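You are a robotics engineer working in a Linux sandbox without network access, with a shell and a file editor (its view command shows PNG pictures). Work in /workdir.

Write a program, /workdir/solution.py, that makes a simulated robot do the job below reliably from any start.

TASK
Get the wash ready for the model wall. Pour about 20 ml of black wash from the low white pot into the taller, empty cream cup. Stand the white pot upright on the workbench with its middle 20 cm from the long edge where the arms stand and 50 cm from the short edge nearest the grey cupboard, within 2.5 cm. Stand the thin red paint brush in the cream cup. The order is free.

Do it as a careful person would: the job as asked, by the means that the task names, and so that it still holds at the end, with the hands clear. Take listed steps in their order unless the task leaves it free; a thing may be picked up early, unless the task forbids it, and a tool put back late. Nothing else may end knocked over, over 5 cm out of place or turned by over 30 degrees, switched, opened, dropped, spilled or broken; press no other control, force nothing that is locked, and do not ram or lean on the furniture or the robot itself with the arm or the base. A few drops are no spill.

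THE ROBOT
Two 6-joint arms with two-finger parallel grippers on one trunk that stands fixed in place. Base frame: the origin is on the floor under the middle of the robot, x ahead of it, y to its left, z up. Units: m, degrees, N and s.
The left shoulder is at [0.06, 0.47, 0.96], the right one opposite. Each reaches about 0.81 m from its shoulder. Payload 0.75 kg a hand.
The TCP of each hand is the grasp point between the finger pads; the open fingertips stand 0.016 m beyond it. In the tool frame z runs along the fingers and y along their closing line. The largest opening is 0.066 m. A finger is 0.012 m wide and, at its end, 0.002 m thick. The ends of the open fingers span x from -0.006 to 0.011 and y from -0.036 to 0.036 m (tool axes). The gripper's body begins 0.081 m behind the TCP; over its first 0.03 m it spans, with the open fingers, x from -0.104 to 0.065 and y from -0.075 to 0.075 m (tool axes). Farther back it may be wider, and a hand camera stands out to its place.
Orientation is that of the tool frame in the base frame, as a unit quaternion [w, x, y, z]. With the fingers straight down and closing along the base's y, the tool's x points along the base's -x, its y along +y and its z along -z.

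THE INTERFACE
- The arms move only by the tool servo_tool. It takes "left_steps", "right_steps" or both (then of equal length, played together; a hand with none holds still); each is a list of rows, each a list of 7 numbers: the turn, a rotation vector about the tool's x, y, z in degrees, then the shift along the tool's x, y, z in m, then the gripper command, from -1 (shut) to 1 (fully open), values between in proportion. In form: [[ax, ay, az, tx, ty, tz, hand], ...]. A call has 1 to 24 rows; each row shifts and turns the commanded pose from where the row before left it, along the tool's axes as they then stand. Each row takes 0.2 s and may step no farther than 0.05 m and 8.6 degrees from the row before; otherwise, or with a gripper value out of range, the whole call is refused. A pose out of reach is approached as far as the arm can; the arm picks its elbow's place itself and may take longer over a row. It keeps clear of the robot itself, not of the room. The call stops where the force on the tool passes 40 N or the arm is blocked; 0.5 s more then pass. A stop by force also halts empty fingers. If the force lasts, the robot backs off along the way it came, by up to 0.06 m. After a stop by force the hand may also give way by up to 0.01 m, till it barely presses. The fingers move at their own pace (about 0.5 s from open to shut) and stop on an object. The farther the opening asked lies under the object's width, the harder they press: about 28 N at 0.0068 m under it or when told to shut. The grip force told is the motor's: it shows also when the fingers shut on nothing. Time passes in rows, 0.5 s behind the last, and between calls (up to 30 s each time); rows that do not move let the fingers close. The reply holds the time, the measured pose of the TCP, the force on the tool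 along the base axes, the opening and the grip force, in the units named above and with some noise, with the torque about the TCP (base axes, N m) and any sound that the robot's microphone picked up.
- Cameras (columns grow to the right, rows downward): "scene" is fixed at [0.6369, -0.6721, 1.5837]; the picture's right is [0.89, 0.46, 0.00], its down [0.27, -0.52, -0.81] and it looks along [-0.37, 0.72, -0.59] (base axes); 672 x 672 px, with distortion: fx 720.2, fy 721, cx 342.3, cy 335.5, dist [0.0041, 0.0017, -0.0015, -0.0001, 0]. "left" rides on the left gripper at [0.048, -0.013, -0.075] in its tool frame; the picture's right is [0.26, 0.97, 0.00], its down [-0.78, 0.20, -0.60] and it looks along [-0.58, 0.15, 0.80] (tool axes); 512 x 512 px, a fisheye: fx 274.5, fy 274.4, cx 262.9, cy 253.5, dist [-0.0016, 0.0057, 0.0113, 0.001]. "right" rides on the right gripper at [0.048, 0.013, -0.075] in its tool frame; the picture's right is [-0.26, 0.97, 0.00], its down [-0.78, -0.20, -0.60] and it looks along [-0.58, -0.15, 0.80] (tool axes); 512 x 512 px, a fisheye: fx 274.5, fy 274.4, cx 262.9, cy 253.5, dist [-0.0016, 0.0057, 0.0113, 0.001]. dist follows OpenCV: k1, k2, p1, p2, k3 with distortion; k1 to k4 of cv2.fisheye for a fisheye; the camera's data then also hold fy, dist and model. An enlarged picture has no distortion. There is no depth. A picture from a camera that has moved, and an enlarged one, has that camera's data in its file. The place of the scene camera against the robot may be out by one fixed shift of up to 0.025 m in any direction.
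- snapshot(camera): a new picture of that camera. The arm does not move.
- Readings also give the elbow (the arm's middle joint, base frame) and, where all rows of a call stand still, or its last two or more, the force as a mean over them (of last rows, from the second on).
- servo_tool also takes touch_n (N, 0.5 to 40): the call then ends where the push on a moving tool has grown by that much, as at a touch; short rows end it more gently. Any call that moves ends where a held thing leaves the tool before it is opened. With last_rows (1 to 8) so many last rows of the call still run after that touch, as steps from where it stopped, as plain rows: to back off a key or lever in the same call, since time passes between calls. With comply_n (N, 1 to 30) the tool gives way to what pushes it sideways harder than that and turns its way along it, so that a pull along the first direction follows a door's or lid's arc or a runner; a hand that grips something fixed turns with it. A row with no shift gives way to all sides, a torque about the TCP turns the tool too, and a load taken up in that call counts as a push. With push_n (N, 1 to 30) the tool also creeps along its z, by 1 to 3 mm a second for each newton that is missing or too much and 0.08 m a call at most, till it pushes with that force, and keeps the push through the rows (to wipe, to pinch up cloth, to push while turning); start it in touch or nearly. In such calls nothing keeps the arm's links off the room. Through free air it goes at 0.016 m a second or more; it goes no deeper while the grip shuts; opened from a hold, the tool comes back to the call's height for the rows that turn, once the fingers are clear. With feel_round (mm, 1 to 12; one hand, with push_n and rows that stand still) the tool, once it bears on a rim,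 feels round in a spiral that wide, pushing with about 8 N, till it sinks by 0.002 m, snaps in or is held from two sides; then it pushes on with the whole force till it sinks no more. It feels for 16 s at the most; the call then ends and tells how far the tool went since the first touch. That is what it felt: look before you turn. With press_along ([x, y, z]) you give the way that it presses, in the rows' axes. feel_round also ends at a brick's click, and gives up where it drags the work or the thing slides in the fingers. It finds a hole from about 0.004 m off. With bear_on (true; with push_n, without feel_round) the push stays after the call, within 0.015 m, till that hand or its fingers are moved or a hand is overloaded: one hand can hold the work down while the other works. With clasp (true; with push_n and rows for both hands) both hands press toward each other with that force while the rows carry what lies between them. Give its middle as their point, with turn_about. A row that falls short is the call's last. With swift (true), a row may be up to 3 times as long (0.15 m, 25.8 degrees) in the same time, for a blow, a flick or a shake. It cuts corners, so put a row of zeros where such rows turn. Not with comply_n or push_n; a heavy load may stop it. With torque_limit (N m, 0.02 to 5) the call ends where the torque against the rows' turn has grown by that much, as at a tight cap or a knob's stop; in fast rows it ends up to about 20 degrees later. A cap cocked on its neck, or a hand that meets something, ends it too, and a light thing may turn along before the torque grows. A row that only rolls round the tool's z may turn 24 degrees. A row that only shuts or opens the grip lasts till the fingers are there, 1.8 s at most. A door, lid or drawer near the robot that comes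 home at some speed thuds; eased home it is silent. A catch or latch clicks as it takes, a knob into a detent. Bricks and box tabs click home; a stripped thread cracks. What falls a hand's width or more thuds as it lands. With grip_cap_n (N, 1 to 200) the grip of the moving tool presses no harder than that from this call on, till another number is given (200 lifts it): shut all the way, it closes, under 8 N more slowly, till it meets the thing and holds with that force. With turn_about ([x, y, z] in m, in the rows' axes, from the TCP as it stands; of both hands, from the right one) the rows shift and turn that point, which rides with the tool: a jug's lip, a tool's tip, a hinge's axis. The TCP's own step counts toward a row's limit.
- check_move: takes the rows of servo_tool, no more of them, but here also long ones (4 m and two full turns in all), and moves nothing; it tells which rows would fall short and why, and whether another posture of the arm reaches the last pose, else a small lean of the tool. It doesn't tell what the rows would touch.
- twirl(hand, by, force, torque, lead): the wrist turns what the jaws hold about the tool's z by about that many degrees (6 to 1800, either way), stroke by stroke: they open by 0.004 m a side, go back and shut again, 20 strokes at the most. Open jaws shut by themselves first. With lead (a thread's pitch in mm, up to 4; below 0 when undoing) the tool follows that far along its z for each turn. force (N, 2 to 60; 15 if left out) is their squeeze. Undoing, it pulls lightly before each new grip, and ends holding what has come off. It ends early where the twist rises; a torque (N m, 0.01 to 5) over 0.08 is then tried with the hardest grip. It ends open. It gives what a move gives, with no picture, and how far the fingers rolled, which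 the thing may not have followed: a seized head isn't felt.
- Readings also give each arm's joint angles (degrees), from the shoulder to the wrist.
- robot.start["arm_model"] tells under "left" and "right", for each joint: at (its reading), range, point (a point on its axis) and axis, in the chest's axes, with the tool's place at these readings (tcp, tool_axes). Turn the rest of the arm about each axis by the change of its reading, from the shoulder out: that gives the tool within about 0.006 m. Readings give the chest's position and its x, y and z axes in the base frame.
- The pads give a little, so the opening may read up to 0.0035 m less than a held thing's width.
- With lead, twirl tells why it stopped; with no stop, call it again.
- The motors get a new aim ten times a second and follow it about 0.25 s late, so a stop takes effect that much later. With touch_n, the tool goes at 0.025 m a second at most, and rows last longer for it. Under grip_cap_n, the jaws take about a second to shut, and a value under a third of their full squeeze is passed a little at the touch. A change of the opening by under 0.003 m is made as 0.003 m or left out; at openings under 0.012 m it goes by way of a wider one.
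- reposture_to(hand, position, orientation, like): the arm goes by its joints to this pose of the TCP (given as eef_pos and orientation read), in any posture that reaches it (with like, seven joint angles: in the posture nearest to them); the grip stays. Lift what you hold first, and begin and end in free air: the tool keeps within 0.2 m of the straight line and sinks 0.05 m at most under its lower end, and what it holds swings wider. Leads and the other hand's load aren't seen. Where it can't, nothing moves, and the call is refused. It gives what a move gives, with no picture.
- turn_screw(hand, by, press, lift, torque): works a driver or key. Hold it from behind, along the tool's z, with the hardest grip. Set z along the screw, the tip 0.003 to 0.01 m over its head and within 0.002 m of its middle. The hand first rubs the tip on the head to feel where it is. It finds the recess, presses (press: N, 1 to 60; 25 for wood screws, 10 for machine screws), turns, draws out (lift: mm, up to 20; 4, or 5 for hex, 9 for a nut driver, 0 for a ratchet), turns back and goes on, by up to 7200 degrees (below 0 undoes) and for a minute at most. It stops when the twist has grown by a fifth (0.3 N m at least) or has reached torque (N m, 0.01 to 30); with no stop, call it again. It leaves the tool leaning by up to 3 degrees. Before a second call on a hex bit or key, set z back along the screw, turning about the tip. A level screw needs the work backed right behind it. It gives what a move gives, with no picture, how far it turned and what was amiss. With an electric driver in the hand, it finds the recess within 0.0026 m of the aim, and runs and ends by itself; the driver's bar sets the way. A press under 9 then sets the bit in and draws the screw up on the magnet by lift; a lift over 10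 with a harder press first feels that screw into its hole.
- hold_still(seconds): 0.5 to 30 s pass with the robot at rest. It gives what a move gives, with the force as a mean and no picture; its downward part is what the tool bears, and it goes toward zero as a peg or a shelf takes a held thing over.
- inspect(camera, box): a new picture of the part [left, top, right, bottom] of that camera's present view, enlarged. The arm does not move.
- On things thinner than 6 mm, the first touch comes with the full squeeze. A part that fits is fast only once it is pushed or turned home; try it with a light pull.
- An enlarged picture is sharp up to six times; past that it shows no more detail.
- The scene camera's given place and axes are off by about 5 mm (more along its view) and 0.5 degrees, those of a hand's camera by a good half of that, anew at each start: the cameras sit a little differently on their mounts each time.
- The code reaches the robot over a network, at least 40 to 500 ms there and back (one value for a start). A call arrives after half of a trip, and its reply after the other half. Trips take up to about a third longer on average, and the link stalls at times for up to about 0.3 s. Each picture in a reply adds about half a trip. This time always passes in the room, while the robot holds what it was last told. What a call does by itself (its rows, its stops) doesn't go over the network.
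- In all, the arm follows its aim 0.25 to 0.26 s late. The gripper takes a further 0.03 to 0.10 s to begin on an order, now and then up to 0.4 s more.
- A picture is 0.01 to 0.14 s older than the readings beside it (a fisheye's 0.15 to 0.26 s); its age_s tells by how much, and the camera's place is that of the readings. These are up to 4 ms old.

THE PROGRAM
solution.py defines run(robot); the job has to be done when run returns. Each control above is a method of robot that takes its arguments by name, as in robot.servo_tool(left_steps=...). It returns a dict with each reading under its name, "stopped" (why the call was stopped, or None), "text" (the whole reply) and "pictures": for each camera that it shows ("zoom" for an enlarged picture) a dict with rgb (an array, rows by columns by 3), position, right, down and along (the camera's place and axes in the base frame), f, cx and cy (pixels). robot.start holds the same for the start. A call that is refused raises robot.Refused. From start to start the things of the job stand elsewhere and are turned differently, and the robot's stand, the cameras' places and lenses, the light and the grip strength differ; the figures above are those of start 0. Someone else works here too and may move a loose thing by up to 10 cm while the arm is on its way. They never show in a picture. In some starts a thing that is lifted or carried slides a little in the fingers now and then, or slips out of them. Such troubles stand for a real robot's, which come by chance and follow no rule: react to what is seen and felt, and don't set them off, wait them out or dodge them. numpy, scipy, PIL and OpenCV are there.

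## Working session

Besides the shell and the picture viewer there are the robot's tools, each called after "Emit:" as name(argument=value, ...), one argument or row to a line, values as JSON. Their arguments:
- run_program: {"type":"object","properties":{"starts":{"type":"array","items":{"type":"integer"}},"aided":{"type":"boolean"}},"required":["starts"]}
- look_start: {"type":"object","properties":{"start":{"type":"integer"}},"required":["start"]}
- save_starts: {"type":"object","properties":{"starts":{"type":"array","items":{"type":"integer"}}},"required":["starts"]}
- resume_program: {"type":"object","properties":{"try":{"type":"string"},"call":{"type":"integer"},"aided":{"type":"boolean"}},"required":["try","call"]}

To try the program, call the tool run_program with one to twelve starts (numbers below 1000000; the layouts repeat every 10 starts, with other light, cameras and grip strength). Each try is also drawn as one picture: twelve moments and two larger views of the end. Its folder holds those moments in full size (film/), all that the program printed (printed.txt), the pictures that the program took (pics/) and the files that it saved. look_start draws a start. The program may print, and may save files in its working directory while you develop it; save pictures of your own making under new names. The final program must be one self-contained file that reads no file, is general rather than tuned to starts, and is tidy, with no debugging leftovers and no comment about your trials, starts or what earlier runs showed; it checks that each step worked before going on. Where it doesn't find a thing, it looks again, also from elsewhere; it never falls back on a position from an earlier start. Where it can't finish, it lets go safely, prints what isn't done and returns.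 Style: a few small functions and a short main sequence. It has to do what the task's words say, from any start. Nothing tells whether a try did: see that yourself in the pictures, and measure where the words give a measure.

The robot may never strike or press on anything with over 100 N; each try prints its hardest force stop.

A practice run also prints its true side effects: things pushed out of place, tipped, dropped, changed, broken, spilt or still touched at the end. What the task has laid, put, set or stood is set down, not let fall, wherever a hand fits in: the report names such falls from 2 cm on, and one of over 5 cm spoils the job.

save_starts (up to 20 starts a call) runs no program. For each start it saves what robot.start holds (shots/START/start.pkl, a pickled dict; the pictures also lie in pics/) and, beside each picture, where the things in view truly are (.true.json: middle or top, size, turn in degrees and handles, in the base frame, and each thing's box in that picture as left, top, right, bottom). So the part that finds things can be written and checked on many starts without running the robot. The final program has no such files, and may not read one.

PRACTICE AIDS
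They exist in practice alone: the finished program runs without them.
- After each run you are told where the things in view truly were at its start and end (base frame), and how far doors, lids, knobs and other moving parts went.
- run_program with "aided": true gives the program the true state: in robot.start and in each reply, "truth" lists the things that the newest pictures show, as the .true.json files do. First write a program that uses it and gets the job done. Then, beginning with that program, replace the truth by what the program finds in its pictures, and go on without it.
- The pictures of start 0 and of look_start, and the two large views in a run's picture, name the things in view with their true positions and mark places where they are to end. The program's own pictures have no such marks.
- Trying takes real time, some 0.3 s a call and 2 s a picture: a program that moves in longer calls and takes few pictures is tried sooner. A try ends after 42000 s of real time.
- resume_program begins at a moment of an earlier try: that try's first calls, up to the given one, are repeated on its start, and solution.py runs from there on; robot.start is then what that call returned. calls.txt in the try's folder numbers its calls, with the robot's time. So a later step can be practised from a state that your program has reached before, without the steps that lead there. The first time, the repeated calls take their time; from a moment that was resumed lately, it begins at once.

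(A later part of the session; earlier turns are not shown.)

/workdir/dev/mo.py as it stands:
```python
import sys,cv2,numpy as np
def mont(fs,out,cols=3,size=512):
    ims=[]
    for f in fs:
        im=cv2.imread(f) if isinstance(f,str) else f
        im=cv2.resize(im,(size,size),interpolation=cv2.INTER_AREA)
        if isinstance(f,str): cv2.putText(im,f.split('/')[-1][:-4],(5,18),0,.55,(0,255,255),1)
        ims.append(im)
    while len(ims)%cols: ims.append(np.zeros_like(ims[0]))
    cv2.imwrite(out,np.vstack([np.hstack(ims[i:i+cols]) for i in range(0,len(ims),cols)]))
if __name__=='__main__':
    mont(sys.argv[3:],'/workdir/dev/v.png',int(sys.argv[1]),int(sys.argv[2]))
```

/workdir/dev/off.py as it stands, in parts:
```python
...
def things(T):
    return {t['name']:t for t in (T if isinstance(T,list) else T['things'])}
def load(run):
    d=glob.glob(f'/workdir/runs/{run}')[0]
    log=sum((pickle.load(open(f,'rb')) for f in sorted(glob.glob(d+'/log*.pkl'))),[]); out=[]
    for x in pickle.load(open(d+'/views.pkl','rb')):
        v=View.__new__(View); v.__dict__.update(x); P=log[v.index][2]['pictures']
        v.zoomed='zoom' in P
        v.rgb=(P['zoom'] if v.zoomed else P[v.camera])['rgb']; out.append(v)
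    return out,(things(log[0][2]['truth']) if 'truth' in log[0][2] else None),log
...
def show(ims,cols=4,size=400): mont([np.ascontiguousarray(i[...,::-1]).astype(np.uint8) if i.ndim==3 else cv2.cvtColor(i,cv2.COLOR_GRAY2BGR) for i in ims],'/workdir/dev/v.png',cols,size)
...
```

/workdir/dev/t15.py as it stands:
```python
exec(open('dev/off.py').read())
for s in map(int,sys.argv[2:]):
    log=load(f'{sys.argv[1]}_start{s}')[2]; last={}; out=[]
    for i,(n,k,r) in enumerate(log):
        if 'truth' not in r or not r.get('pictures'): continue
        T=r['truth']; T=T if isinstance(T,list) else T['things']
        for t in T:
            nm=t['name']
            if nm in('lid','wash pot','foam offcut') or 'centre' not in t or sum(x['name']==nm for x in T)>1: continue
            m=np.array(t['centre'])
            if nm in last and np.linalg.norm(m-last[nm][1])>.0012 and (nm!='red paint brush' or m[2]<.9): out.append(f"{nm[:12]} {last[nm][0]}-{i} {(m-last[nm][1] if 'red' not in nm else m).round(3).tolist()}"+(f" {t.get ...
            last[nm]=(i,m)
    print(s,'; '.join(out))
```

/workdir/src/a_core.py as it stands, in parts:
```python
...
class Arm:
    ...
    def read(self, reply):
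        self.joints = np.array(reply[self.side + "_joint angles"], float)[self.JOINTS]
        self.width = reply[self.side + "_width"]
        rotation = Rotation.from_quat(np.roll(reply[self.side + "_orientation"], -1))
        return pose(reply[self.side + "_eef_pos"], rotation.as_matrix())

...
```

View /workdir/dev/v.png

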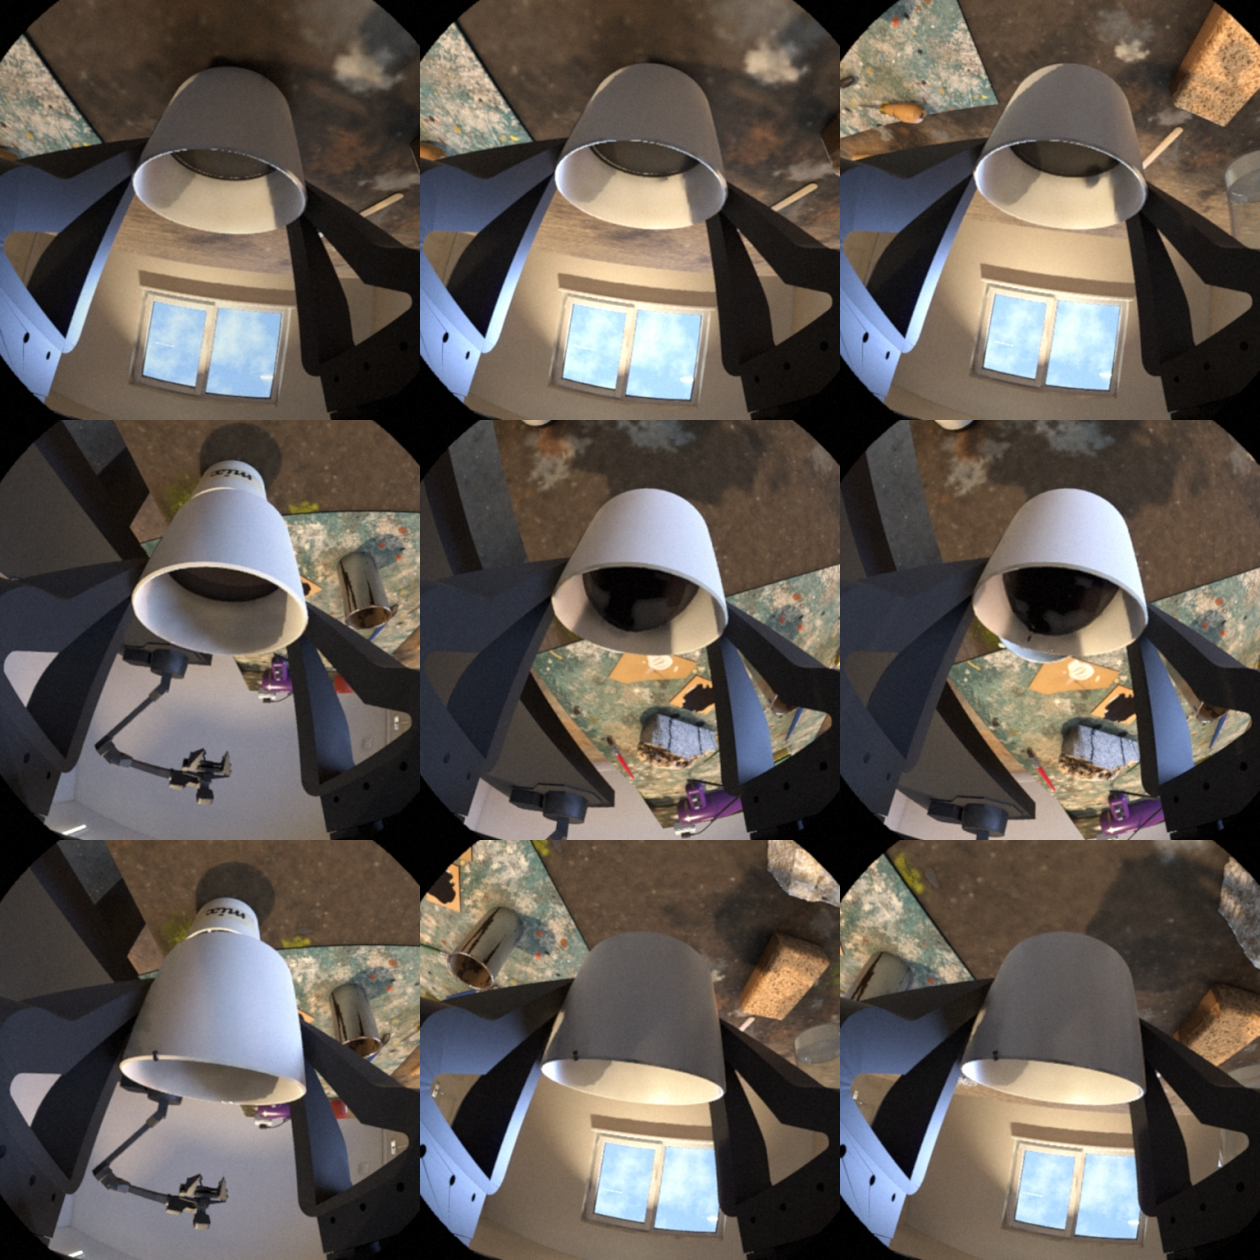

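```bash
cd /workdir && for r in runs/02[1345]_start*; do echo ${r#runs/} $(grep " mv .* left" $r/notes.txt | awk '$NF<0.064 && $NF>0.04 {w=sprintf("%.4f",$NF); if((w-p)^2>0.00019^2) printf "%s:%s ",$2,w; p=w; next}{p=0}'); done | awk 'NF>1' ; python3 - <<'E'
exec(open('/workdir/dev/off.py').read())
V,T,log=load('025_start77')
for i in (71,73,74,80,81,84,85,86): r=log[i][2]; print(i,r['left_ft_force'],r['left_moment'],r['left_width'],r['left_grasp_force'],[ (k,r[k]) for k in r if 'sound' in k or 'heard' in k])
print(log[84][2]['text'][:600])
for i in (65,70,72,75,79,82,87,91): print(i,things(log[i][2]['truth'])['wash pot'].get('yaw'),end='; ')
V,T,log=load('025_start74')
print([(i,things(r['truth'])['wash pot']['centre']) for i,(n,k,r) in enumerate(log) if 150<i<170 and r.get('pictures') and 'wash pot' in things(r['truth'])])
show([v.rgb for v in V if v.index in (152,162,167,168,175,214)],3,400)
E
python3 dev/t15.py 025 70 71 72 73 74 75 76 77 78 79 | cut -c1-250
```

```text
021_start40 68:0.0577 70:0.0575 87:0.0564 121:0.0575 147:0.0566
021_start41 69:0.0581 83:0.0579
021_start43 75:0.0579 119:0.0582 173:0.0582
021_start45 75:0.0567 93:0.0565 133:0.0587
021_start46 67:0.0583
021_start47 193:0.0576 195:0.0566 198:0.0550
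021_start48 69:0.0576 92:0.0574
021_start49 70:0.0581 90:0.0570 95:0.0561 128:0.0570 134:0.0561
023_start50 63:0.0590
023_start51 70:0.0581 72:0.0583 76:0.0581 78:0.0576
023_start52 65:0.0581
023_start53 69:0.0581
023_start54 72:0.0578 93:0.0568
023_start55 72:0.0580 74:0.0574 78:0.0576
023_start56 69:0.0587 74:0.0585
023_start57 72:0.0580
023_start58 68:0.0578
023_start59 66:0.0588 71:0.0581 82:0.0578 84:0.0564
024_start60 65:0.0572 123:0.0569
024_start61 86:0.0583 103:0.0581
024_start63 73:0.0595 151:0.0571 169:0.0565 173:0.0563
024_start68 121:0.0439 179:0.0501
024_start69 134:0.0441 174:0.0441 215:0.0441
025_start70 68:0.0577 95:0.0573
025_start71 71:0.0608 89:0.0605
025_start72 66:0.0575 81:0.0573 97:0.0575
025_start73 69:0.0592 125:0.0578
025_start74 69:0.0586 128:0.0581 143:0.0578 194:0.0578
025_start75 66:0.0575 82:0.0573
025_start76 65:0.0576
025_start77 68:0.0582 74:0.0578 84:0.0550
025_start78 65:0.0581 67:0.0576 71:0.0572
025_start79 98:0.0584 100:0.0576 114:0.0568 116:0.0560 119:0.0552
71 [25.8, -12.4, 2.8] [-0.13, -0.4, -0.02] 0.0582 32.3 []
73 [18.0, -9.4, 0.5] [-0.05, -0.37, 0.16] 0.0578 31.3 []
74 [-2.3, 1.4, -7.2] [-0.02, -0.38, 0.22] 0.0578 31.0 []
80 [2.3, -1.7, 4.8] [-0.19, 0.0, -0.03] 0.0578 31.3 []
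81 [1.0, -1.1, 4.5] [-0.13, 0.1, 0.0] 0.0578 30.5 []
84 [15.8, -19.4, 4.4] [0.36, 0.17, 0.13] 0.055 30.1 []
85 [12.2, -12.5, 0.8] [0.13, -0.01, 0.01] 0.055 29.7 []
86 [19.6, -10.2, 3.7] [0.18, -0.04, -0.04] 0.055 30.5 []
clock: 200.1
left_eef_pos: [0.397, 0.158, 0.9749]
left_orientation: [-0.06, 0.824, 0.559, 0.074]
left_ft_force: [15.8, -19.4, 4.4]
left_moment: [0.36, 0.17, 0.13]
left_width: 0.055
left_grasp_force: 30.1
left_joint angles: [46.9, 24.7, 0.0, 72.4, -9.5, 88.4, -64.2]
left_elbow: [0.182, 0.339, 1.2079]
right_eef_pos: [0.2764, -0.4049, 1.1417]
right_orientation: [0.355, -0.521, 0.749, 0.206]
right_ft_force: [8.8, -0.8, 4.9]
right_moment: [-0.24, -0.13, -0.32]
right_width: 0.0659
right_grasp_force: 0.0
right_joint angles: [-24.6, -36.3, 0.0, 119.2, 48.6, 94.3, -89.1]
right_elbow: [-0.058, -0.4159, 
65 14.0; 70 13.0; 72 13.0; 75 -89.0; 79 -84.0; 82 -84.0; 87 -90.0; 91 5.0; [(152, [0.503, 0.199, 0.928]), (162, [0.505, 0.172, 0.883]), (163, [0.505, 0.172, 0.883]), (165, [0.505, 0.172, 0.883]), (167, [0.505, 0.172, 0.883]), (168, [0.505, 0.172, 0.883])]
70 red paint br 131-133 [0.387, -0.179, 0.867] 83.0
71 
72 
73 mixing cup 220-232 [-0.001, 0.001, 0.0]
74 
75 
76 
77 
78 
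79 
```

View /workdir/dev/v.png

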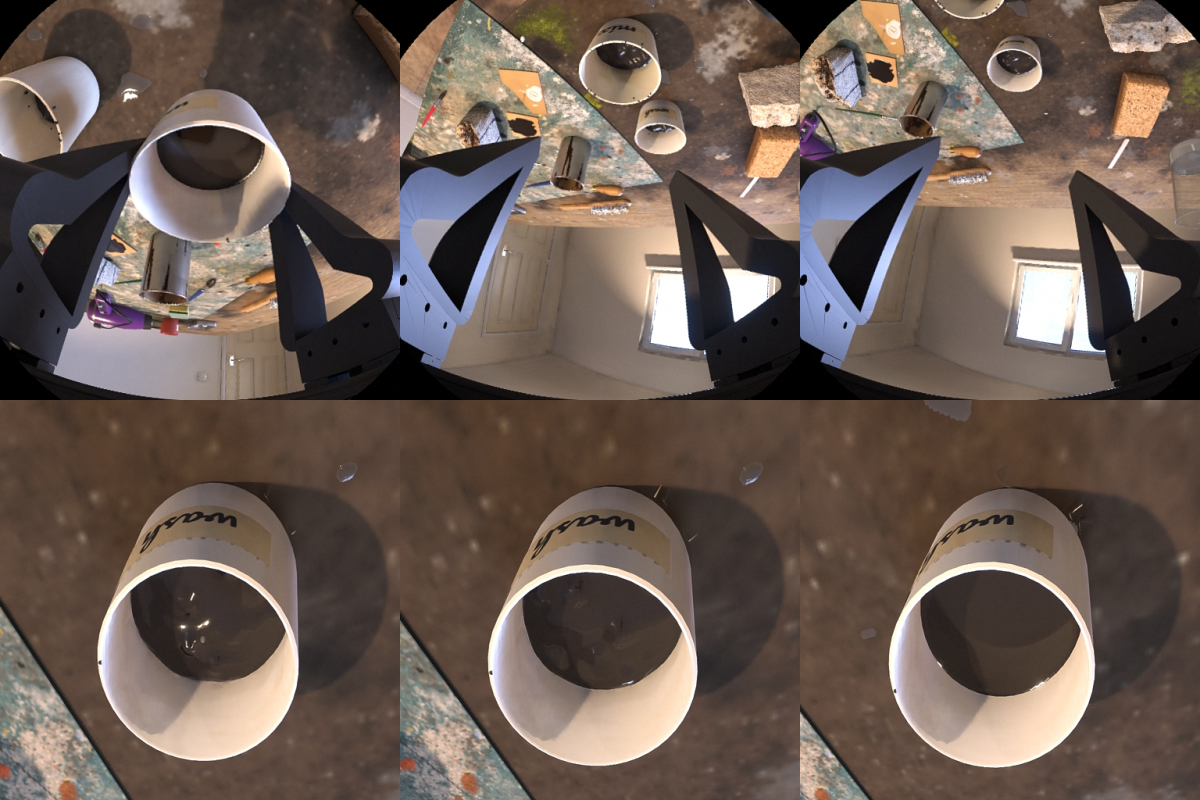

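```bash
cd /workdir && ls && cat src/a_core.py
```

```text
dev
pics
runs
shots
solution.py
src
start0
"""Pour 20 ml of wash into the cream cup, stand the white pot on its spot, stand the red brush in the cup."""
import time
from collections import namedtuple
from contextlib import suppress
from itertools import chain, product

import cv2
import numpy as np
from scipy.linalg import block_diag
from scipy.ndimage import gaussian_filter1d
from scipy.optimize import brentq, least_squares
from scipy.signal import fftconvolve
from scipy.spatial import cKDTree
from scipy.spatial.transform import Rotation

BENCH_Z = 0.86
UP = np.array([0.0, 0.0, 1.0])


class Trouble(Exception):
    """A step did not work."""


# ---------------------------------------------------------------- geometry

def unit(v):
    return v / np.linalg.norm(v, axis=-1, keepdims=True)


def turn(vector):
    return cv2.Rodrigues(np.array(vector, float))[0]


def pose(position, rotation=np.eye(3)):
    return np.block([[rotation, np.reshape(position, (3, 1))], [np.zeros(3), 1.0]])


def gap(start, end):
    """Shift and turn, in base axes, that lead from one pose to another."""
    return np.r_[end[:3, 3] - start[:3, 3], Rotation.from_matrix(end[:3, :3] @ start[:3, :3].T).as_rotvec()]


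def nudged(start, step):
    """A pose shifted by step[:3] and turned by step[3:], in base axes."""
    return pose(start[:3, 3] + step[:3], turn(step[3:]) @ start[:3, :3])


def shifted(start, shift):
    return pose(start[:3, 3] + shift, start[:3, :3])


def placed(frame, points):
    return np.asarray(points) @ frame[:3, :3].T + frame[:3, 3]


def leaning(heading, tilt):
    """Axes whose z leans from upright by `tilt` toward `heading` (degrees)."""
    return Rotation.from_euler("ZY", [heading, tilt], degrees=True).as_matrix()


def pointing(heading, pitch=0.0):
    """Tool axes with the fingers raised from straight down by `pitch` toward `heading`."""
    return leaning(heading, 180.0 - pitch)


def heading_of(vector):
    return np.degrees(np.arctan2(vector[1], vector[0]))


def toward(heading):
    return leaning(heading, 0.0)[:, 0]


def plane_grid(middle, reach, step, z):
    """Points of a level square, rows along x and columns along y."""
    ticks = np.arange(-reach, reach, step)
    return np.stack(np.meshgrid(middle[0] + ticks, middle[1] + ticks, [z], indexing="ij"), -1)[:, :, 0]


# ---------------------------------------------------------------- arms

class Arm:
    """Moves one arm along checked joint paths, allowing for joint friction and for its reading errors."""

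    JOINTS = [0, 1, 3, 4, 5, 6]
    # Degrees by which the command has to lead each joint when it runs down, and when it runs up.
    LEAD = np.array([[-0.35, -1.7, -1.1, -0.3, -0.45, -0.3], [0.35, 0.0, 0.45, 0.3, 0.35, 0.3]])
    # Likely sizes of the reading errors: turn and shift by joint, shift of the arm, shift and turn of the camera.
    DOUBT = np.r_[1.0, 1.0, 1.0, 3.0, 3.0, 3.0, 0.5, 0.5, 0.5, 1.3, 1.3, 0.1, [0.003] * 3, [0.0035] * 3, [0.005] * 3]

    def __init__(self, robot, side):
        self.robot, self.side = robot, side
        model = robot.start["arm_model"][side]
        self.rest, self.limits, points, axes = (
            np.array(model[key], float)[self.JOINTS] for key in ("at", "range", "point", "axis"))
        chest = pose(robot.start["chest position"], np.transpose(robot.start["chest axes"]))
        self.points, self.axes = placed(chest, points), unit(axes) @ chest[:3, :3].T
        self.rest_pose = chest @ pose(model["tcp"], Rotation.from_matrix(np.transpose(model["tool_axes"])).as_matrix())
        self.shoulder = self.points[1]
        self.errors = np.zeros(len(self.DOUBT))
        self.lead, self.running = self.LEAD.copy(), np.zeros(6)
        self.jaws = 1.0
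        self.command = self.read(robot.start)

    def read(self, reply):
        self.joints = np.array(reply[self.side + "_joint angles"], float)[self.JOINTS]
        self.width = reply[self.side + "_width"]
        rotation = Rotation.from_quat(np.roll(reply[self.side + "_orientation"], -1))
        return pose(reply[self.side + "_eef_pos"], rotation.as_matrix())

    def chain(self, joints):
        """The tool's pose as the motors tell it, and its change for a degree of each joint."""
        rotation, origin, points, axes = np.eye(3), np.zeros(3), [], []
        for point, axis, angle in zip(self.points, self.axes, np.radians(joints - self.rest)):
            points.append(rotation @ point + origin)
            axes.append(rotation @ axis)
            rotation = rotation @ turn(axis * angle)
            origin = points[-1] - rotation @ point
        tool = pose(origin, rotation) @ self.rest_pose
        return tool, np.radians(np.c_[np.cross(axes, tool[:3, 3] - points), axes].T)

    def true_chain(self, joints):
        tool, rates = self.chain(joints)
        error = np.r_[rates[:3] @ self.errors[6:12] + self.errors[12:15], rates[3:] @ self.errors[:6]]
        return nudged(tool, error), rates

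    @property
    def tool(self):
        return self.true_chain(self.joints)[0]

    def camera_rates(self, position):
        """How each reading error shifts and turns the hand's camera in the present posture."""
        tool, rates = self.chain(self.joints)
        swing = np.cross(rates[3:].T, position - tool[:3, 3]).T
        return np.block([[swing, rates[:3], np.eye(3), tool[:3, :3], np.zeros((3, 3))],
                         [rates[3:], np.zeros((3, 12)), tool[:3, :3]]])

    def solve(self, goal, joints):
        """Joint angles near the given ones for a pose; None if out of reach or close to a singular posture."""
        low, high = self.limits.T + [[3.0], [-3.0]]
        low[2], low[4] = 13.0, 12.0
        for _ in range(30):
            tool, rates = self.true_chain(joints)
            step = np.linalg.lstsq(rates, gap(tool, goal), rcond=None)[0]
            if np.abs(step).max() < 0.02:
                return joints
            joints = np.clip(joints + step / max(1.0, np.abs(step).max() / 25), low, high)
        return None

    def plan(self, goals, speed=1.0, joints=None):
        """Joint angles, row by row, along straight lines through the goals; None if the arm can't follow."""
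        path = [self.joints if joints is None else joints]
        for goal in goals:
            start = self.true_chain(path[-1])[0]
            way = gap(start, goal)
            rows = int(max(np.linalg.norm(way[:3]) / 0.03, np.linalg.norm(way[3:]) / 0.1) / speed) + 1
            for row in range(1, rows + 1):
                path.append(self.solve(nudged(start, way * row / rows), path[-1]))
                if path[-1] is None or np.abs(path[-1] - path[-2]).max() > 30:
                    return None
        return path[1:]

    def follow(self, path, **options):
        """Run a joint path; False if the robot stopped it."""
        rows, before = [], self.joints
        for joints in path:
            self.running = np.clip(self.running + (joints - before) / 0.1, -1, 1)
            lead = self.lead[0] + (self.lead[1] - self.lead[0]) * (self.running + 1) / 2
            way = gap(self.command, self.chain(joints + lead)[0])
            parts = int(max(np.linalg.norm(way[:3]) / 0.048, np.linalg.norm(way[3:]) / 0.145)) + 1
            for _ in range(parts):
                shift, twist = way.reshape(2, 3) @ self.command[:3, :3] / parts
                rows.append([*np.degrees(twist).tolist(), *shift.tolist(), self.jaws])
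                self.command = nudged(self.command, way / parts)
            before = joints
        return all(self.send(rows[first:first + 24], **options) for first in range(0, len(rows), 24))

    def send(self, rows, **options):
        reply = self.robot.servo_tool(**{self.side + "_steps": rows}, **options)
        reached = self.read(reply)
        if reply["stopped"]:  # a stop leaves the commanded pose unknown, so it is set anew
            self.command, self.running = reached, np.zeros(6)
            with suppress(self.robot.Refused):
                self.read(self.robot.reposture_to(
                    hand=self.side, position=reply[self.side + "_eef_pos"],
                    orientation=reply[self.side + "_orientation"], like=reply[self.side + "_joint angles"]))
        return not reply["stopped"]

    def travel(self, path, exact=False):
        """Run a joint path through free air and see that the arm got there."""
        for tries_left in (3, 2, 1, 0):
            if not self.follow(path):
                # With the elbow nearly straight, the joints' friction alone can read as a force that stops the arm.
                if self.joints[2] > 60 or not tries_left:
                    raise Trouble(f"the {self.side} arm was stopped on its way")
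                path = path[np.abs(path - self.joints).max(1).argmin():]
                continue
            miss = gap(self.tool, self.true_chain(path[-1])[0])
            if np.linalg.norm(miss[:3]) > 0.03 or np.linalg.norm(miss[3:]) > 0.12:
                raise Trouble(f"the {self.side} arm fell short of its aim")
            gain = np.array([self.running == -1, self.running == 1]) * (0.8 if len(path) == 1 else 0.3)
            self.lead = np.clip(self.lead + gain * (path[-1] - self.joints), self.LEAD - 1.5, self.LEAD + 1.5)
            if not exact or (np.linalg.norm(miss[:3]) < 0.002 and np.linalg.norm(miss[3:]) < 0.009):
                break
            path = path[-1:]

    def move(self, *goals, speed=1.0, exact=False):
        path = self.plan(goals, speed)
        if path is None:
            raise Trouble(f"the {self.side} arm can't reach {goals[-1][:3, 3].round(2)}")
        self.travel(path, exact)

    def posture(self, goal):
        """Joint angles for a pose, whatever the present ones are."""
        reach = heading_of(goal[:3, 3] - self.shoulder) * self.axes[0, 2]
        found = (self.solve(goal, np.array([reach, 20, 70, 0, 80, roll], float)) for roll in (0, 120, -120))
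        return next((joints for joints in found if joints is not None), None)

    def swing(self, goal):
        """Go by the joints to a pose high over the bench."""
        end = self.posture(goal)
        if end is None:
            raise Trouble(f"the {self.side} arm can't reach {goal[:3, 3].round(2)}")
        rows = int((np.abs(end - self.joints) / [4, 4, 4, 7, 7, 7]).max()) + 2
        self.travel(list(np.linspace(self.joints, end, rows)[1:]))

    def strain(self, goals):
        """How far these poses straighten the elbow or the wrist past their easy range; infinite if out of reach."""
        first = self.posture(goals[0])
        path = first is not None and self.plan(goals, 2.0, first)
        return np.maximum([48, 15] - np.min(path, 0)[[2, 4]], 0) @ [1, 3] if path else np.inf

    def touch_down(self, height):
        """Sink till the tool, or what it holds, meets the bench about `height` below; False if it doesn't."""
        level = shifted(self.tool, -height * UP)
        for _ in range(4):
            # The joints' friction feels like a touch as they start to run, so the first millimetres go unfelt.
            self.move(shifted(level, (self.tool[2, 3] - level[2, 3] - 0.005) * UP), speed=0.08)
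            path = self.plan([shifted(level, -0.018 * UP)], 0.06)
            if path is None or self.follow(path, touch_n=4.0):
                return False
            if self.tool[2, 3] < level[2, 3] + 0.005:
                break
        return True

    def rise(self, z):
        """Go straight up to this height, drawing in as far as the arm's reach demands."""
        lift, inward = z - self.tool[2, 3], -toward(heading_of(self.tool[:3, 3] - self.shoulder))
        if lift > 0.005:
            paths = [self.plan([shifted(self.tool, lift * (UP + slant * inward))], 0.5) for slant in (0, 0.3, 0.6, 1)]
            if not any(paths):
                raise Trouble(f"the {self.side} arm can't rise")
            self.travel(max(filter(None, paths), key=lambda path: min(path[-1][2], 48.0)))

    def set_jaws(self, opening):
        self.jaws = float(np.clip(opening / 0.033 - 1, -1, 1))
        self.send([[0.0] * 6 + [self.jaws]] * 4)


# ---------------------------------------------------------------- cameras

class View:
    """A picture with its camera; `rates` tells how the reading errors displace that camera."""

    def __init__(self, data, camera, rates, errors):
        self.rgb, self.camera, self.rates = data["rgb"], camera, rates
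        self.focal, self.centre = np.array([data["f"], data.get("fy", data["f"])]), np.array([data["cx"], data["cy"]])
        self.dist, self.fisheye = data.get("dist", np.zeros(5)), data.get("model") == "fisheye"
        self.told = pose(data["position"], np.transpose([data["right"], data["down"], data["along"]]))
        self.correct(rates @ errors)

    def correct(self, error):
        self.error, self.pose = error, nudged(self.told, error)
        self.position = self.pose[:3, 3]

    def project(self, points):
        x, y, z = np.moveaxis((points - self.position) @ self.pose[:3, :3], -1, 0)
        k = self.dist
        if self.fisheye:
            radius = np.hypot(x, y) + 1e-12
            angle = np.arctan2(radius, z)
            scale = angle * np.polyval([*k[::-1], 1], angle ** 2) / radius
            return np.stack([x * scale, y * scale], -1) * self.focal + self.centre
        x, y = np.clip([x, y] / np.maximum(z, 1e-6), -5, 5)
        r2 = x * x + y * y
        scale = np.polyval([k[4], k[1], k[0], 1], np.minimum(r2, 1.5)) + 2 * k[2] * y + 2 * k[3] * x
        return np.stack([x * scale + k[3] * r2, y * scale + k[2] * r2], -1) * self.focal + self.centre

    def sees(self, points):
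        pixels = self.project(points)
        inside = ((pixels > 3) & (pixels < len(self.rgb) - 4)).all(-1)
        return inside & (np.linalg.norm((pixels - self.centre) / self.focal, axis=-1) < (1.1 if self.fisheye else 4))

    def colours(self, points):
        """The picture's colours at a grid of points in the room."""
        pixels = self.project(points).astype(np.float32)
        return cv2.remap(self.rgb, pixels, None, cv2.INTER_CUBIC, borderMode=cv2.BORDER_REPLICATE).astype(np.float32)


class Eyes:
    """Takes pictures, and learns the errors of arms and cameras by matching the bench top's marks between them."""

    MARK_Z = BENCH_Z + 0.001
    DOUBT = np.r_[Arm.DOUBT, Arm.DOUBT, [0.015] * 3, [0.006] * 3]

    def __init__(self, robot, left, right):
        self.robot, self.arms = robot, {"left": left, "right": right}
        self.errors = np.zeros(len(self.DOUBT))
        self.views, self.marks, self.links = [], [], []

    def view(self, data, camera):
        blocks = [arm.camera_rates(data["position"]) * (side == camera) for side, arm in self.arms.items()]
        return View(data, camera, np.hstack([*blocks, np.eye(6) * (camera == "scene")]), self.errors)

    def look(self, camera):
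        time.sleep(0.4)  # pictures are older than the readings, so the arm has to be at rest for a moment
        return self.view(self.robot.snapshot(camera=camera)["pictures"][camera], camera)

    def zoom(self, view, points):
        """An enlarged new picture of these points, from a camera that has not moved since `view`."""
        pixels = view.project(points)
        middle, half = (pixels.max(0) + pixels.min(0)) / 2, np.ptp(pixels, axis=0).max() * 0.6 + 6
        box = np.clip([*(middle - half), *(middle + half)], 0, len(view.rgb) - 1).astype(int).tolist()
        return self.view(self.robot.inspect(camera=view.camera, box=box)["pictures"]["zoom"], view.camera)

    def learn(self, view):
        self.views.append(view)
        self.marks.append(self.find_marks(view))
        for other in range(len(self.views) - 1):
            self.link(other, len(self.views) - 1)
        self.adjust()
        return view

    def find_marks(self, view):
        """Rays (camera axes) and descriptors of the marks in the picture laid flat on the bench."""
        middle, reach = ((0.55, 0.0), 0.55) if view.camera == "scene" else (view.position + 0.12 * view.pose[:3, 2], 0.3)
        grid = plane_grid(middle, reach, 0.001, self.MARK_Z)
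        shade = np.log(view.colours(grid).mean(-1) + 8)
        flat = np.clip(128 + 220 * (shade - cv2.GaussianBlur(shade, (0, 0), 12)), 0, 255).astype(np.uint8)
        spots, descriptors = cv2.SIFT_create(5000).detectAndCompute(flat, view.sees(grid).astype(np.uint8))
        points = grid[0, 0] + 0.001 * np.reshape([(spot.pt[1], spot.pt[0], 0) for spot in spots], (-1, 3))
        return (points - view.position) @ view.pose[:3, :3], descriptors

    def hits(self, index, rays):
        """Where rays meet the bench top, and how that moves with the camera's shift and turn."""
        view = self.views[index]
        rays = rays @ view.pose[:3, :3].T
        rays = rays * (self.MARK_Z - view.position[2]) / rays[:, 2:]
        slide = np.eye(3)[:2] - (rays[:, :2] / rays[:, 2:])[:, :, None] * UP
        return (view.position + rays)[:, :2], np.concatenate([slide, np.cross(rays[:, None], slide)], -1)

    def link(self, i, j):
        (rays_i, looks_i), (rays_j, looks_j) = self.marks[i], self.marks[j]
        apart = np.linalg.norm(self.views[i].position - self.views[j].position)
        if min(len(rays_i), len(rays_j)) < 20 or not (0.06 < apart < 0.35 or self.views[i].camera == "scene"):
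            return
        pairs = np.array([(best.trainIdx, best.queryIdx) for best, other in cv2.BFMatcher().knnMatch(looks_j, looks_i, 2)
                          if best.distance < 0.8 * other.distance], int).reshape(-1, 2)
        rays_i, rays_j = rays_i[pairs[:, 0]], rays_j[pairs[:, 1]]
        at_i, at_j = self.hits(i, rays_i)[0], self.hits(j, rays_j)[0]
        leeway = 0.025 if self.views[i].camera == self.views[j].camera else 0.09
        near = np.flatnonzero(np.linalg.norm(at_i - at_j, axis=1) < leeway)
        if len(near) >= 15:
            near = near[cv2.findHomography(at_i[near], at_j[near], cv2.RANSAC, 0.0015)[1].ravel() > 0]
        if len(near) >= 15:
            near = near[::len(near) // 50 + 1]
            self.links.append((i, j, rays_i[near], rays_j[near]))

    def adjust(self):
        """Shift and turn all cameras, within their likely errors, till the matched marks coincide."""
        rates = np.vstack([view.rates for view in self.views])
        play = np.kron([0.05 if view.camera == "scene" else 1.0 for view in self.views], [0.0012] * 3 + [0.005] * 3)
        prior = np.linalg.inv(rates * self.DOUBT ** 2 @ rates.T + np.diag(play ** 2))
        for slack in (0.03, 0.01, 0.003, 0.002, 0.002):
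            state = np.concatenate([view.error for view in self.views])
            matrix, slope = prior.copy(), prior @ state
            for i, j, rays_i, rays_j in self.links:
                (at_i, rates_i), (at_j, rates_j) = self.hits(i, rays_i), self.hits(j, rays_j)
                miss, both = (at_i - at_j).ravel(), np.concatenate([rates_i, -rates_j], -1).reshape(-1, 12)
                weighted = both.T / (1 + (miss / slack) ** 2) / 0.003 ** 2
                slots = np.r_[6 * i:6 * i + 6, 6 * j:6 * j + 6]
                matrix[np.ix_(slots, slots)] += weighted @ both
                slope[slots] += weighted @ miss
            state -= np.linalg.solve(matrix, slope)
            for view, error in zip(self.views, state.reshape(-1, 6)):
                view.correct(error)
        self.errors = self.DOUBT ** 2 * (rates.T @ prior @ state)
        self.arms["left"].errors, self.arms["right"].errors = self.errors[:-6].reshape(2, -1)
```

```bash
cd /workdir && cat src/b_see.py
```

```text
# ---------------------------------------------------------------- the bench

def blur(image, sigma, along_rows=0):
    return cv2.GaussianBlur(image, (0, 0), sigma, sigmaY=along_rows)


def shades(view, points):
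    return np.log(view.colours(points) + 12)


def bench_edge(views, axis, low, high):
    """Normal and offset of the straight line across a base axis that lies at the same place in most views."""
    grid, ridges = plane_grid((0.55, 0.55), 0.45, 0.0015, BENCH_Z), []
    for view in views:
        smooth = blur(shades(view, grid), *np.roll([4.0, 0.8], axis))
        across, along = np.roll(np.linalg.norm(np.gradient(smooth, axis=(0, 1)), axis=-1), axis, 0)
        crest = (across > np.roll(across, 1, axis)) & (across > np.roll(across, -1, axis))
        ridges.append(grid[crest & (across > 0.025 + 4 * along) & view.sees(grid)])
    offsets, normals = np.arange(low, high, 0.0015), [toward(90 * axis + yaw) for yaw in np.arange(-6, 6.1, 0.25)]
    votes = np.array([[np.histogram(ridge @ normal, offsets)[0] for ridge in ridges] for normal in normals], float)
    votes = np.sqrt(gaussian_filter1d(votes, 1.0)).sum(1)
    votes -= gaussian_filter1d(votes, 8.0)
    best, place = np.unravel_index(votes.argmax(), votes.shape)
    return normals[best][:2], offsets[place:place + 2].mean()


def find_spot(views):
    """The place for the pot: 20 cm from the edge at the arms, 50 cm from the edge at the cupboard on their left."""
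    (ahead, front), (leftward, end) = bench_edge(views, 0, 0.15, 0.5), bench_edge(views, 1, 0.4, 0.95)
    if abs(ahead @ leftward) > 0.04:
        raise Trouble("the bench's edges were not found")
    return np.r_[np.linalg.solve([ahead, leftward], [front + 0.20, end - 0.50]), BENCH_Z]


def find_clutter(views):
    """Points that fill what stands on the bench, up to the height at which the views agree on its texture."""
    floor, heights, agreement = plane_grid((0.56, 0.16), 0.32, 0.002, BENCH_Z), np.arange(0, 0.125, 0.005), []
    for height in heights:
        textures = []
        for view in views:
            shade = shades(view, floor + height * UP).mean(-1)
            shade = blur(shade, 0.7) - blur(shade, 2.5)
            textures.append(shade / np.sqrt(blur(shade ** 2, 2.5) + 1e-4) * view.sees(floor + height * UP))
        agreement.append(blur(np.sum(textures, 0) ** 2 - np.sum(np.square(textures), 0), 2.5))
    sure = np.max(agreement, 0) > np.maximum(agreement[0], 0) + 12
    tops = heights[cv2.medianBlur((np.argmax(agreement, 0) * sure).astype(np.uint8), 7)]
    return np.vstack([floor[tops >= height][::2] + height * UP for height in heights[4:]])


# ---------------------------------------------------------------- pot and cup

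CLEAR_EDGE = 4.0  # change of colour in 0.2 mm from which an edge counts in full


def edge_planes(view, points, reach, lighter):
    """Normals of the planes through the camera that graze the edges near some points' outline, and their clearness.

    With `lighter`, edges count for more where the inside of the outline is the lighter side."""
    rays = points - view.position
    middle = rays.mean(0)
    axes = np.linalg.svd([middle])[2][1:]
    flat = rays @ axes.T * (middle @ middle / (rays @ middle))[:, None]
    hull = cv2.convexHull(flat.astype(np.float32))[:, 0]
    length = np.cumsum(np.linalg.norm(hull - np.roll(hull, 1, 0), axis=1))
    spots = np.transpose([np.interp(np.arange(90) / 90, length / length[-1], side, period=1) for side in hull.T])
    along = unit(np.roll(spots, -1, 0) - np.roll(spots, 1, 0))
    offsets = np.arange(-reach, reach, 0.0002)
    probes = middle + (spots[:, None] + offsets[:, None] * (along[:, None, ::-1] * [1, -1])) @ axes
    change = np.gradient(blur(view.colours(view.position + probes), 1.5, 0.7), axis=1)
    strength = np.linalg.norm(change, axis=-1) - lighter * change.mean(-1)
    found = np.arange(90), (strength * (1 - 0.5 * (offsets / reach) ** 2)).argmax(1)
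    normals, seen = unit(np.cross(probes[found], along @ axes)), view.sees(view.position + probes[found])
    return (normals * -np.sign(normals @ middle)[:, None])[seen], np.minimum(strength[found] / CLEAR_EDGE, 1.0)[seen]


class Vessel:
    """A thin-walled pot that widens upward; its frame sits in the middle of its underside."""

    WALL, FLOOR = 0.002, 0.002

    def __init__(self, name, foot, rim, height):
        self.name, self.foot, self.rim, self.height = name, foot, rim, height
        self.shape = np.vstack([self.ring(0.001), self.ring(height)])
        self.mouth = self.ring(height, self.WALL / 2)

    def radius(self, height):
        return self.foot + (self.rim - self.foot) * height / self.height

    def ring(self, height, inset=0.0):
        angles = np.radians(np.arange(0, 360, 5))
        return (self.radius(height) - inset) * np.c_[np.cos(angles), np.sin(angles), 0 * angles] + height * UP

    def fit(self, views, frame, doubt=(0.01, 0.01, 0.001, 0, 0, 0), reaches=(0.004, 0.003, 0.003)):
        """The frame, within `doubt` of the given one, whose outline fits the views, and the share that fits."""
        outlines = [self.shape, self.mouth] if any(doubt[3:]) else [self.shape]  # the mouth tells the tilt
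        step = np.zeros(6)
        for reach in reaches:
            guess = nudged(frame, step * doubt)
            planes = [(view.position, shape, *edge_planes(view, placed(guess, shape), reach, shape is self.shape))
                      for view, shape in product(views, outlines)]

            def misses(trial):
                moved = nudged(frame, trial * doubt)
                return np.concatenate([((placed(moved, shape) - eye) @ normals.T).max(0) / 0.001
                                       for eye, shape, normals, _ in planes])

            step = least_squares(lambda trial: np.r_[np.arcsinh(3 * misses(trial)) / 3, trial], step).x
        clearness = np.concatenate([plane[-1] for plane in planes])
        return nudged(frame, step * doubt), clearness @ (np.abs(misses(step)) < 0.7) / (90 * len(planes))

    def rim_scores(self, view, grid):
        """How well the edges round each point of a grid at the rim's height follow the rim's circle."""
        down, right = np.gradient(blur(shades(view, grid).mean(-1), 1.0))
        doubled = (down + 1j * right) ** 2 / (down ** 2 + right ** 2 + 0.0004) * view.sees(grid)
        spokes = np.arange(-40, 41)[:, None] + 1j * np.arange(-40, 41)
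        band = np.exp(-(np.abs(spokes) - 1000 * self.rim + 0.5) ** 2 / 2)
        return fftconvolve(doubled, band / band.sum() * np.exp(-2j * np.angle(spokes)), "same").real

    def find(self, views, middle, reach):
        """The vessel's frame, standing within reach of `middle`, and the share of its outline that is seen there."""
        grid = plane_grid(middle, reach + 0.04, 0.001, BENCH_Z + self.height)
        scores = sum(self.rim_scores(view, grid) for view in views)
        peaks = scores == cv2.dilate(scores, np.ones((25, 25)))
        likely = [np.r_[middle[:2], grid[0, 0, 2]], *grid[peaks][np.argsort(-scores[peaks])[:4]]]
        return max((self.fit(views, pose(rim - self.height * UP)) for rim in likely), key=lambda fit: fit[1])

    def find_held(self, view, expected):
        """Like `find`, for a vessel that may have slid or swung between the fingers."""
        fits = []
        for down, tilt, ahead in product((0, 0.007, 0.014), (0, 10, -10, 22, -22), (0, 0.008, -0.008)):
            guess = expected @ pose([ahead, 0, self.height - down], leaning(0, tilt)) @ pose(-self.height * UP)
            fits.append(self.fit([view], guess, (0.004, 0.004, 0.004, 0.1, 0.1, 0), (0.004, 0.003, 0.002, 0.002)))
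            if fits[-1][1] > 0.87:
                break
        return max(fits, key=lambda fit: fit[1])

    def content(self, view, frame):
        """Millilitres in the standing vessel, from the height at which its far wall turns dark."""
        heights = np.arange(-0.002, 0.036, 0.0001)
        wall = np.array([self.ring(height, self.WALL) for height in heights])
        rays = placed(np.linalg.inv(frame), view.position) - wall[0]
        way_out = wall[0] + rays * (self.height - heights[0]) / rays[:, 2:]
        far = np.sort(np.argsort(np.linalg.norm(way_out[:, :2], axis=1))[:22])
        light = blur(shades(view, placed(frame, wall[:, far])).mean(-1), 0.01, 3.0)
        if np.median(light[-80:]) - np.median(light[:40]) < 0.5:
            return 0.0
        # Drops cling above the level and glints lie below it: the edge is the one with the darkest wall under it.
        under = np.cumsum(light, 0) / np.arange(1, len(light) + 1)[:, None]
        edge = np.gradient(np.maximum(light, under + 0.05), axis=0) * np.exp(5 * (under.min(0) - under))
        return self.volume(np.percentile(heights[40 + edge[40:].argmax(0)], [25, 50, 75]).mean())

    def volume(self, level, tilt=0.0):
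        """Millilitres under a surface that meets the lower side of the tilted wall at `level`."""
        heights = np.linspace(self.FLOOR, level, 200)
        radii = self.radius(heights) - self.WALL
        dry = np.clip((radii[-1] - (level - heights) / np.tan(np.radians(tilt + 1e-6))) / radii, -1, 1)
        return 1e6 * (level - self.FLOOR) * np.mean(radii ** 2 * (np.arccos(dry) - dry * np.sqrt(1 - dry ** 2)))

    def tilt_for(self, kept):
        """The tilt at which the vessel just keeps so many millilitres."""
        return brentq(lambda tilt: self.volume(self.height, tilt) - max(kept, 0.5), 0.0, 89.0)


POT, CUP = Vessel("white pot", 0.0276, 0.0317, 0.045), Vessel("cream cup", 0.0298, 0.034, 0.060)


# ---------------------------------------------------------------- the brush

Brush = namedtuple("Brush", "tip along handle")  # the bristles' tip, the way from there up the handle, the handle's length
BRUSH_HEAD, BRUSH_HANDLE, BRUSH_Z = 0.056, 0.1235, BENCH_Z + 0.007


def is_red(view, points):
    red, green, blue = np.moveaxis(shades(view, points), -1, 0)
    return (red - np.maximum(green, blue) - 0.7 * np.abs(green - blue) > 0.4) & view.sees(points)


def find_brush(view, grid, handle_side=np.zeros(3)):
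    """The brush whose thin red handle lies in the plane of a millimetre grid; None if none is seen."""
    red = cv2.morphologyEx(is_red(view, grid).astype(np.uint8), cv2.MORPH_CLOSE, np.ones((5, 5)))
    _, labels, stats, _ = cv2.connectedComponentsWithStats(red)
    for label in np.argsort(-stats[:, 4])[1:8]:
        points = grid[labels == label]
        for _ in range(3):  # take in the pieces that a finger or a highlight cuts off
            middle = points.mean(0)
            along = np.linalg.eigh((points - middle).T @ (points - middle))[1][:, 2]
            offsets = grid[red > 0] - middle
            in_line = (np.linalg.norm(np.cross(offsets, along), axis=1) < 0.006) & (np.abs(offsets @ along) < 0.078)
            points = grid[red > 0][in_line | (labels[red > 0] == label)]
        places, breadth = (points - middle) @ along, np.linalg.norm(np.cross(points - middle, along), axis=1)
        if len(points) < 450 or not 0.1 < np.ptp(places) < 0.15 or np.percentile(breadth, 95) > 0.007:
            continue
        ends = middle + np.percentile(places, [0.5, 99.5])[:, None] * along
        beyond = shades(view, ends[:, None] + np.outer([-1, 1], np.linspace(0.035, 0.05, 8))[..., None] * along)
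        # The handle is thicker toward the bristles, and these are dark.
        taper = np.mean(places ** 3) / places.std() ** 3
        flipped = int(5 * taper + beyond[1].mean() - beyond[0].mean() + 10 * along @ handle_side < 0)
        along = -along if flipped else along
        return Brush(ends[flipped] - BRUSH_HEAD * along, along, np.linalg.norm(ends[1] - ends[0]))
    return None


def brush_stands(views, cup):
    """Whether all the views show the red handle rising from the cup's floor over its rim."""
    ways = np.array([leaning(*angles)[:, 2] for angles in product(range(0, 360, 2), range(20, 52, 2))])
    rests = cup + CUP.height * UP + (CUP.rim - 0.007) * unit(ways * [1, 1, 0])
    lines = rests[:, None] + np.linspace(0.0, 0.08, 40)[:, None] * ways[:, None]
    return np.min([is_red(view, lines).mean(1) for view in views], 0).max() > 0.6
```

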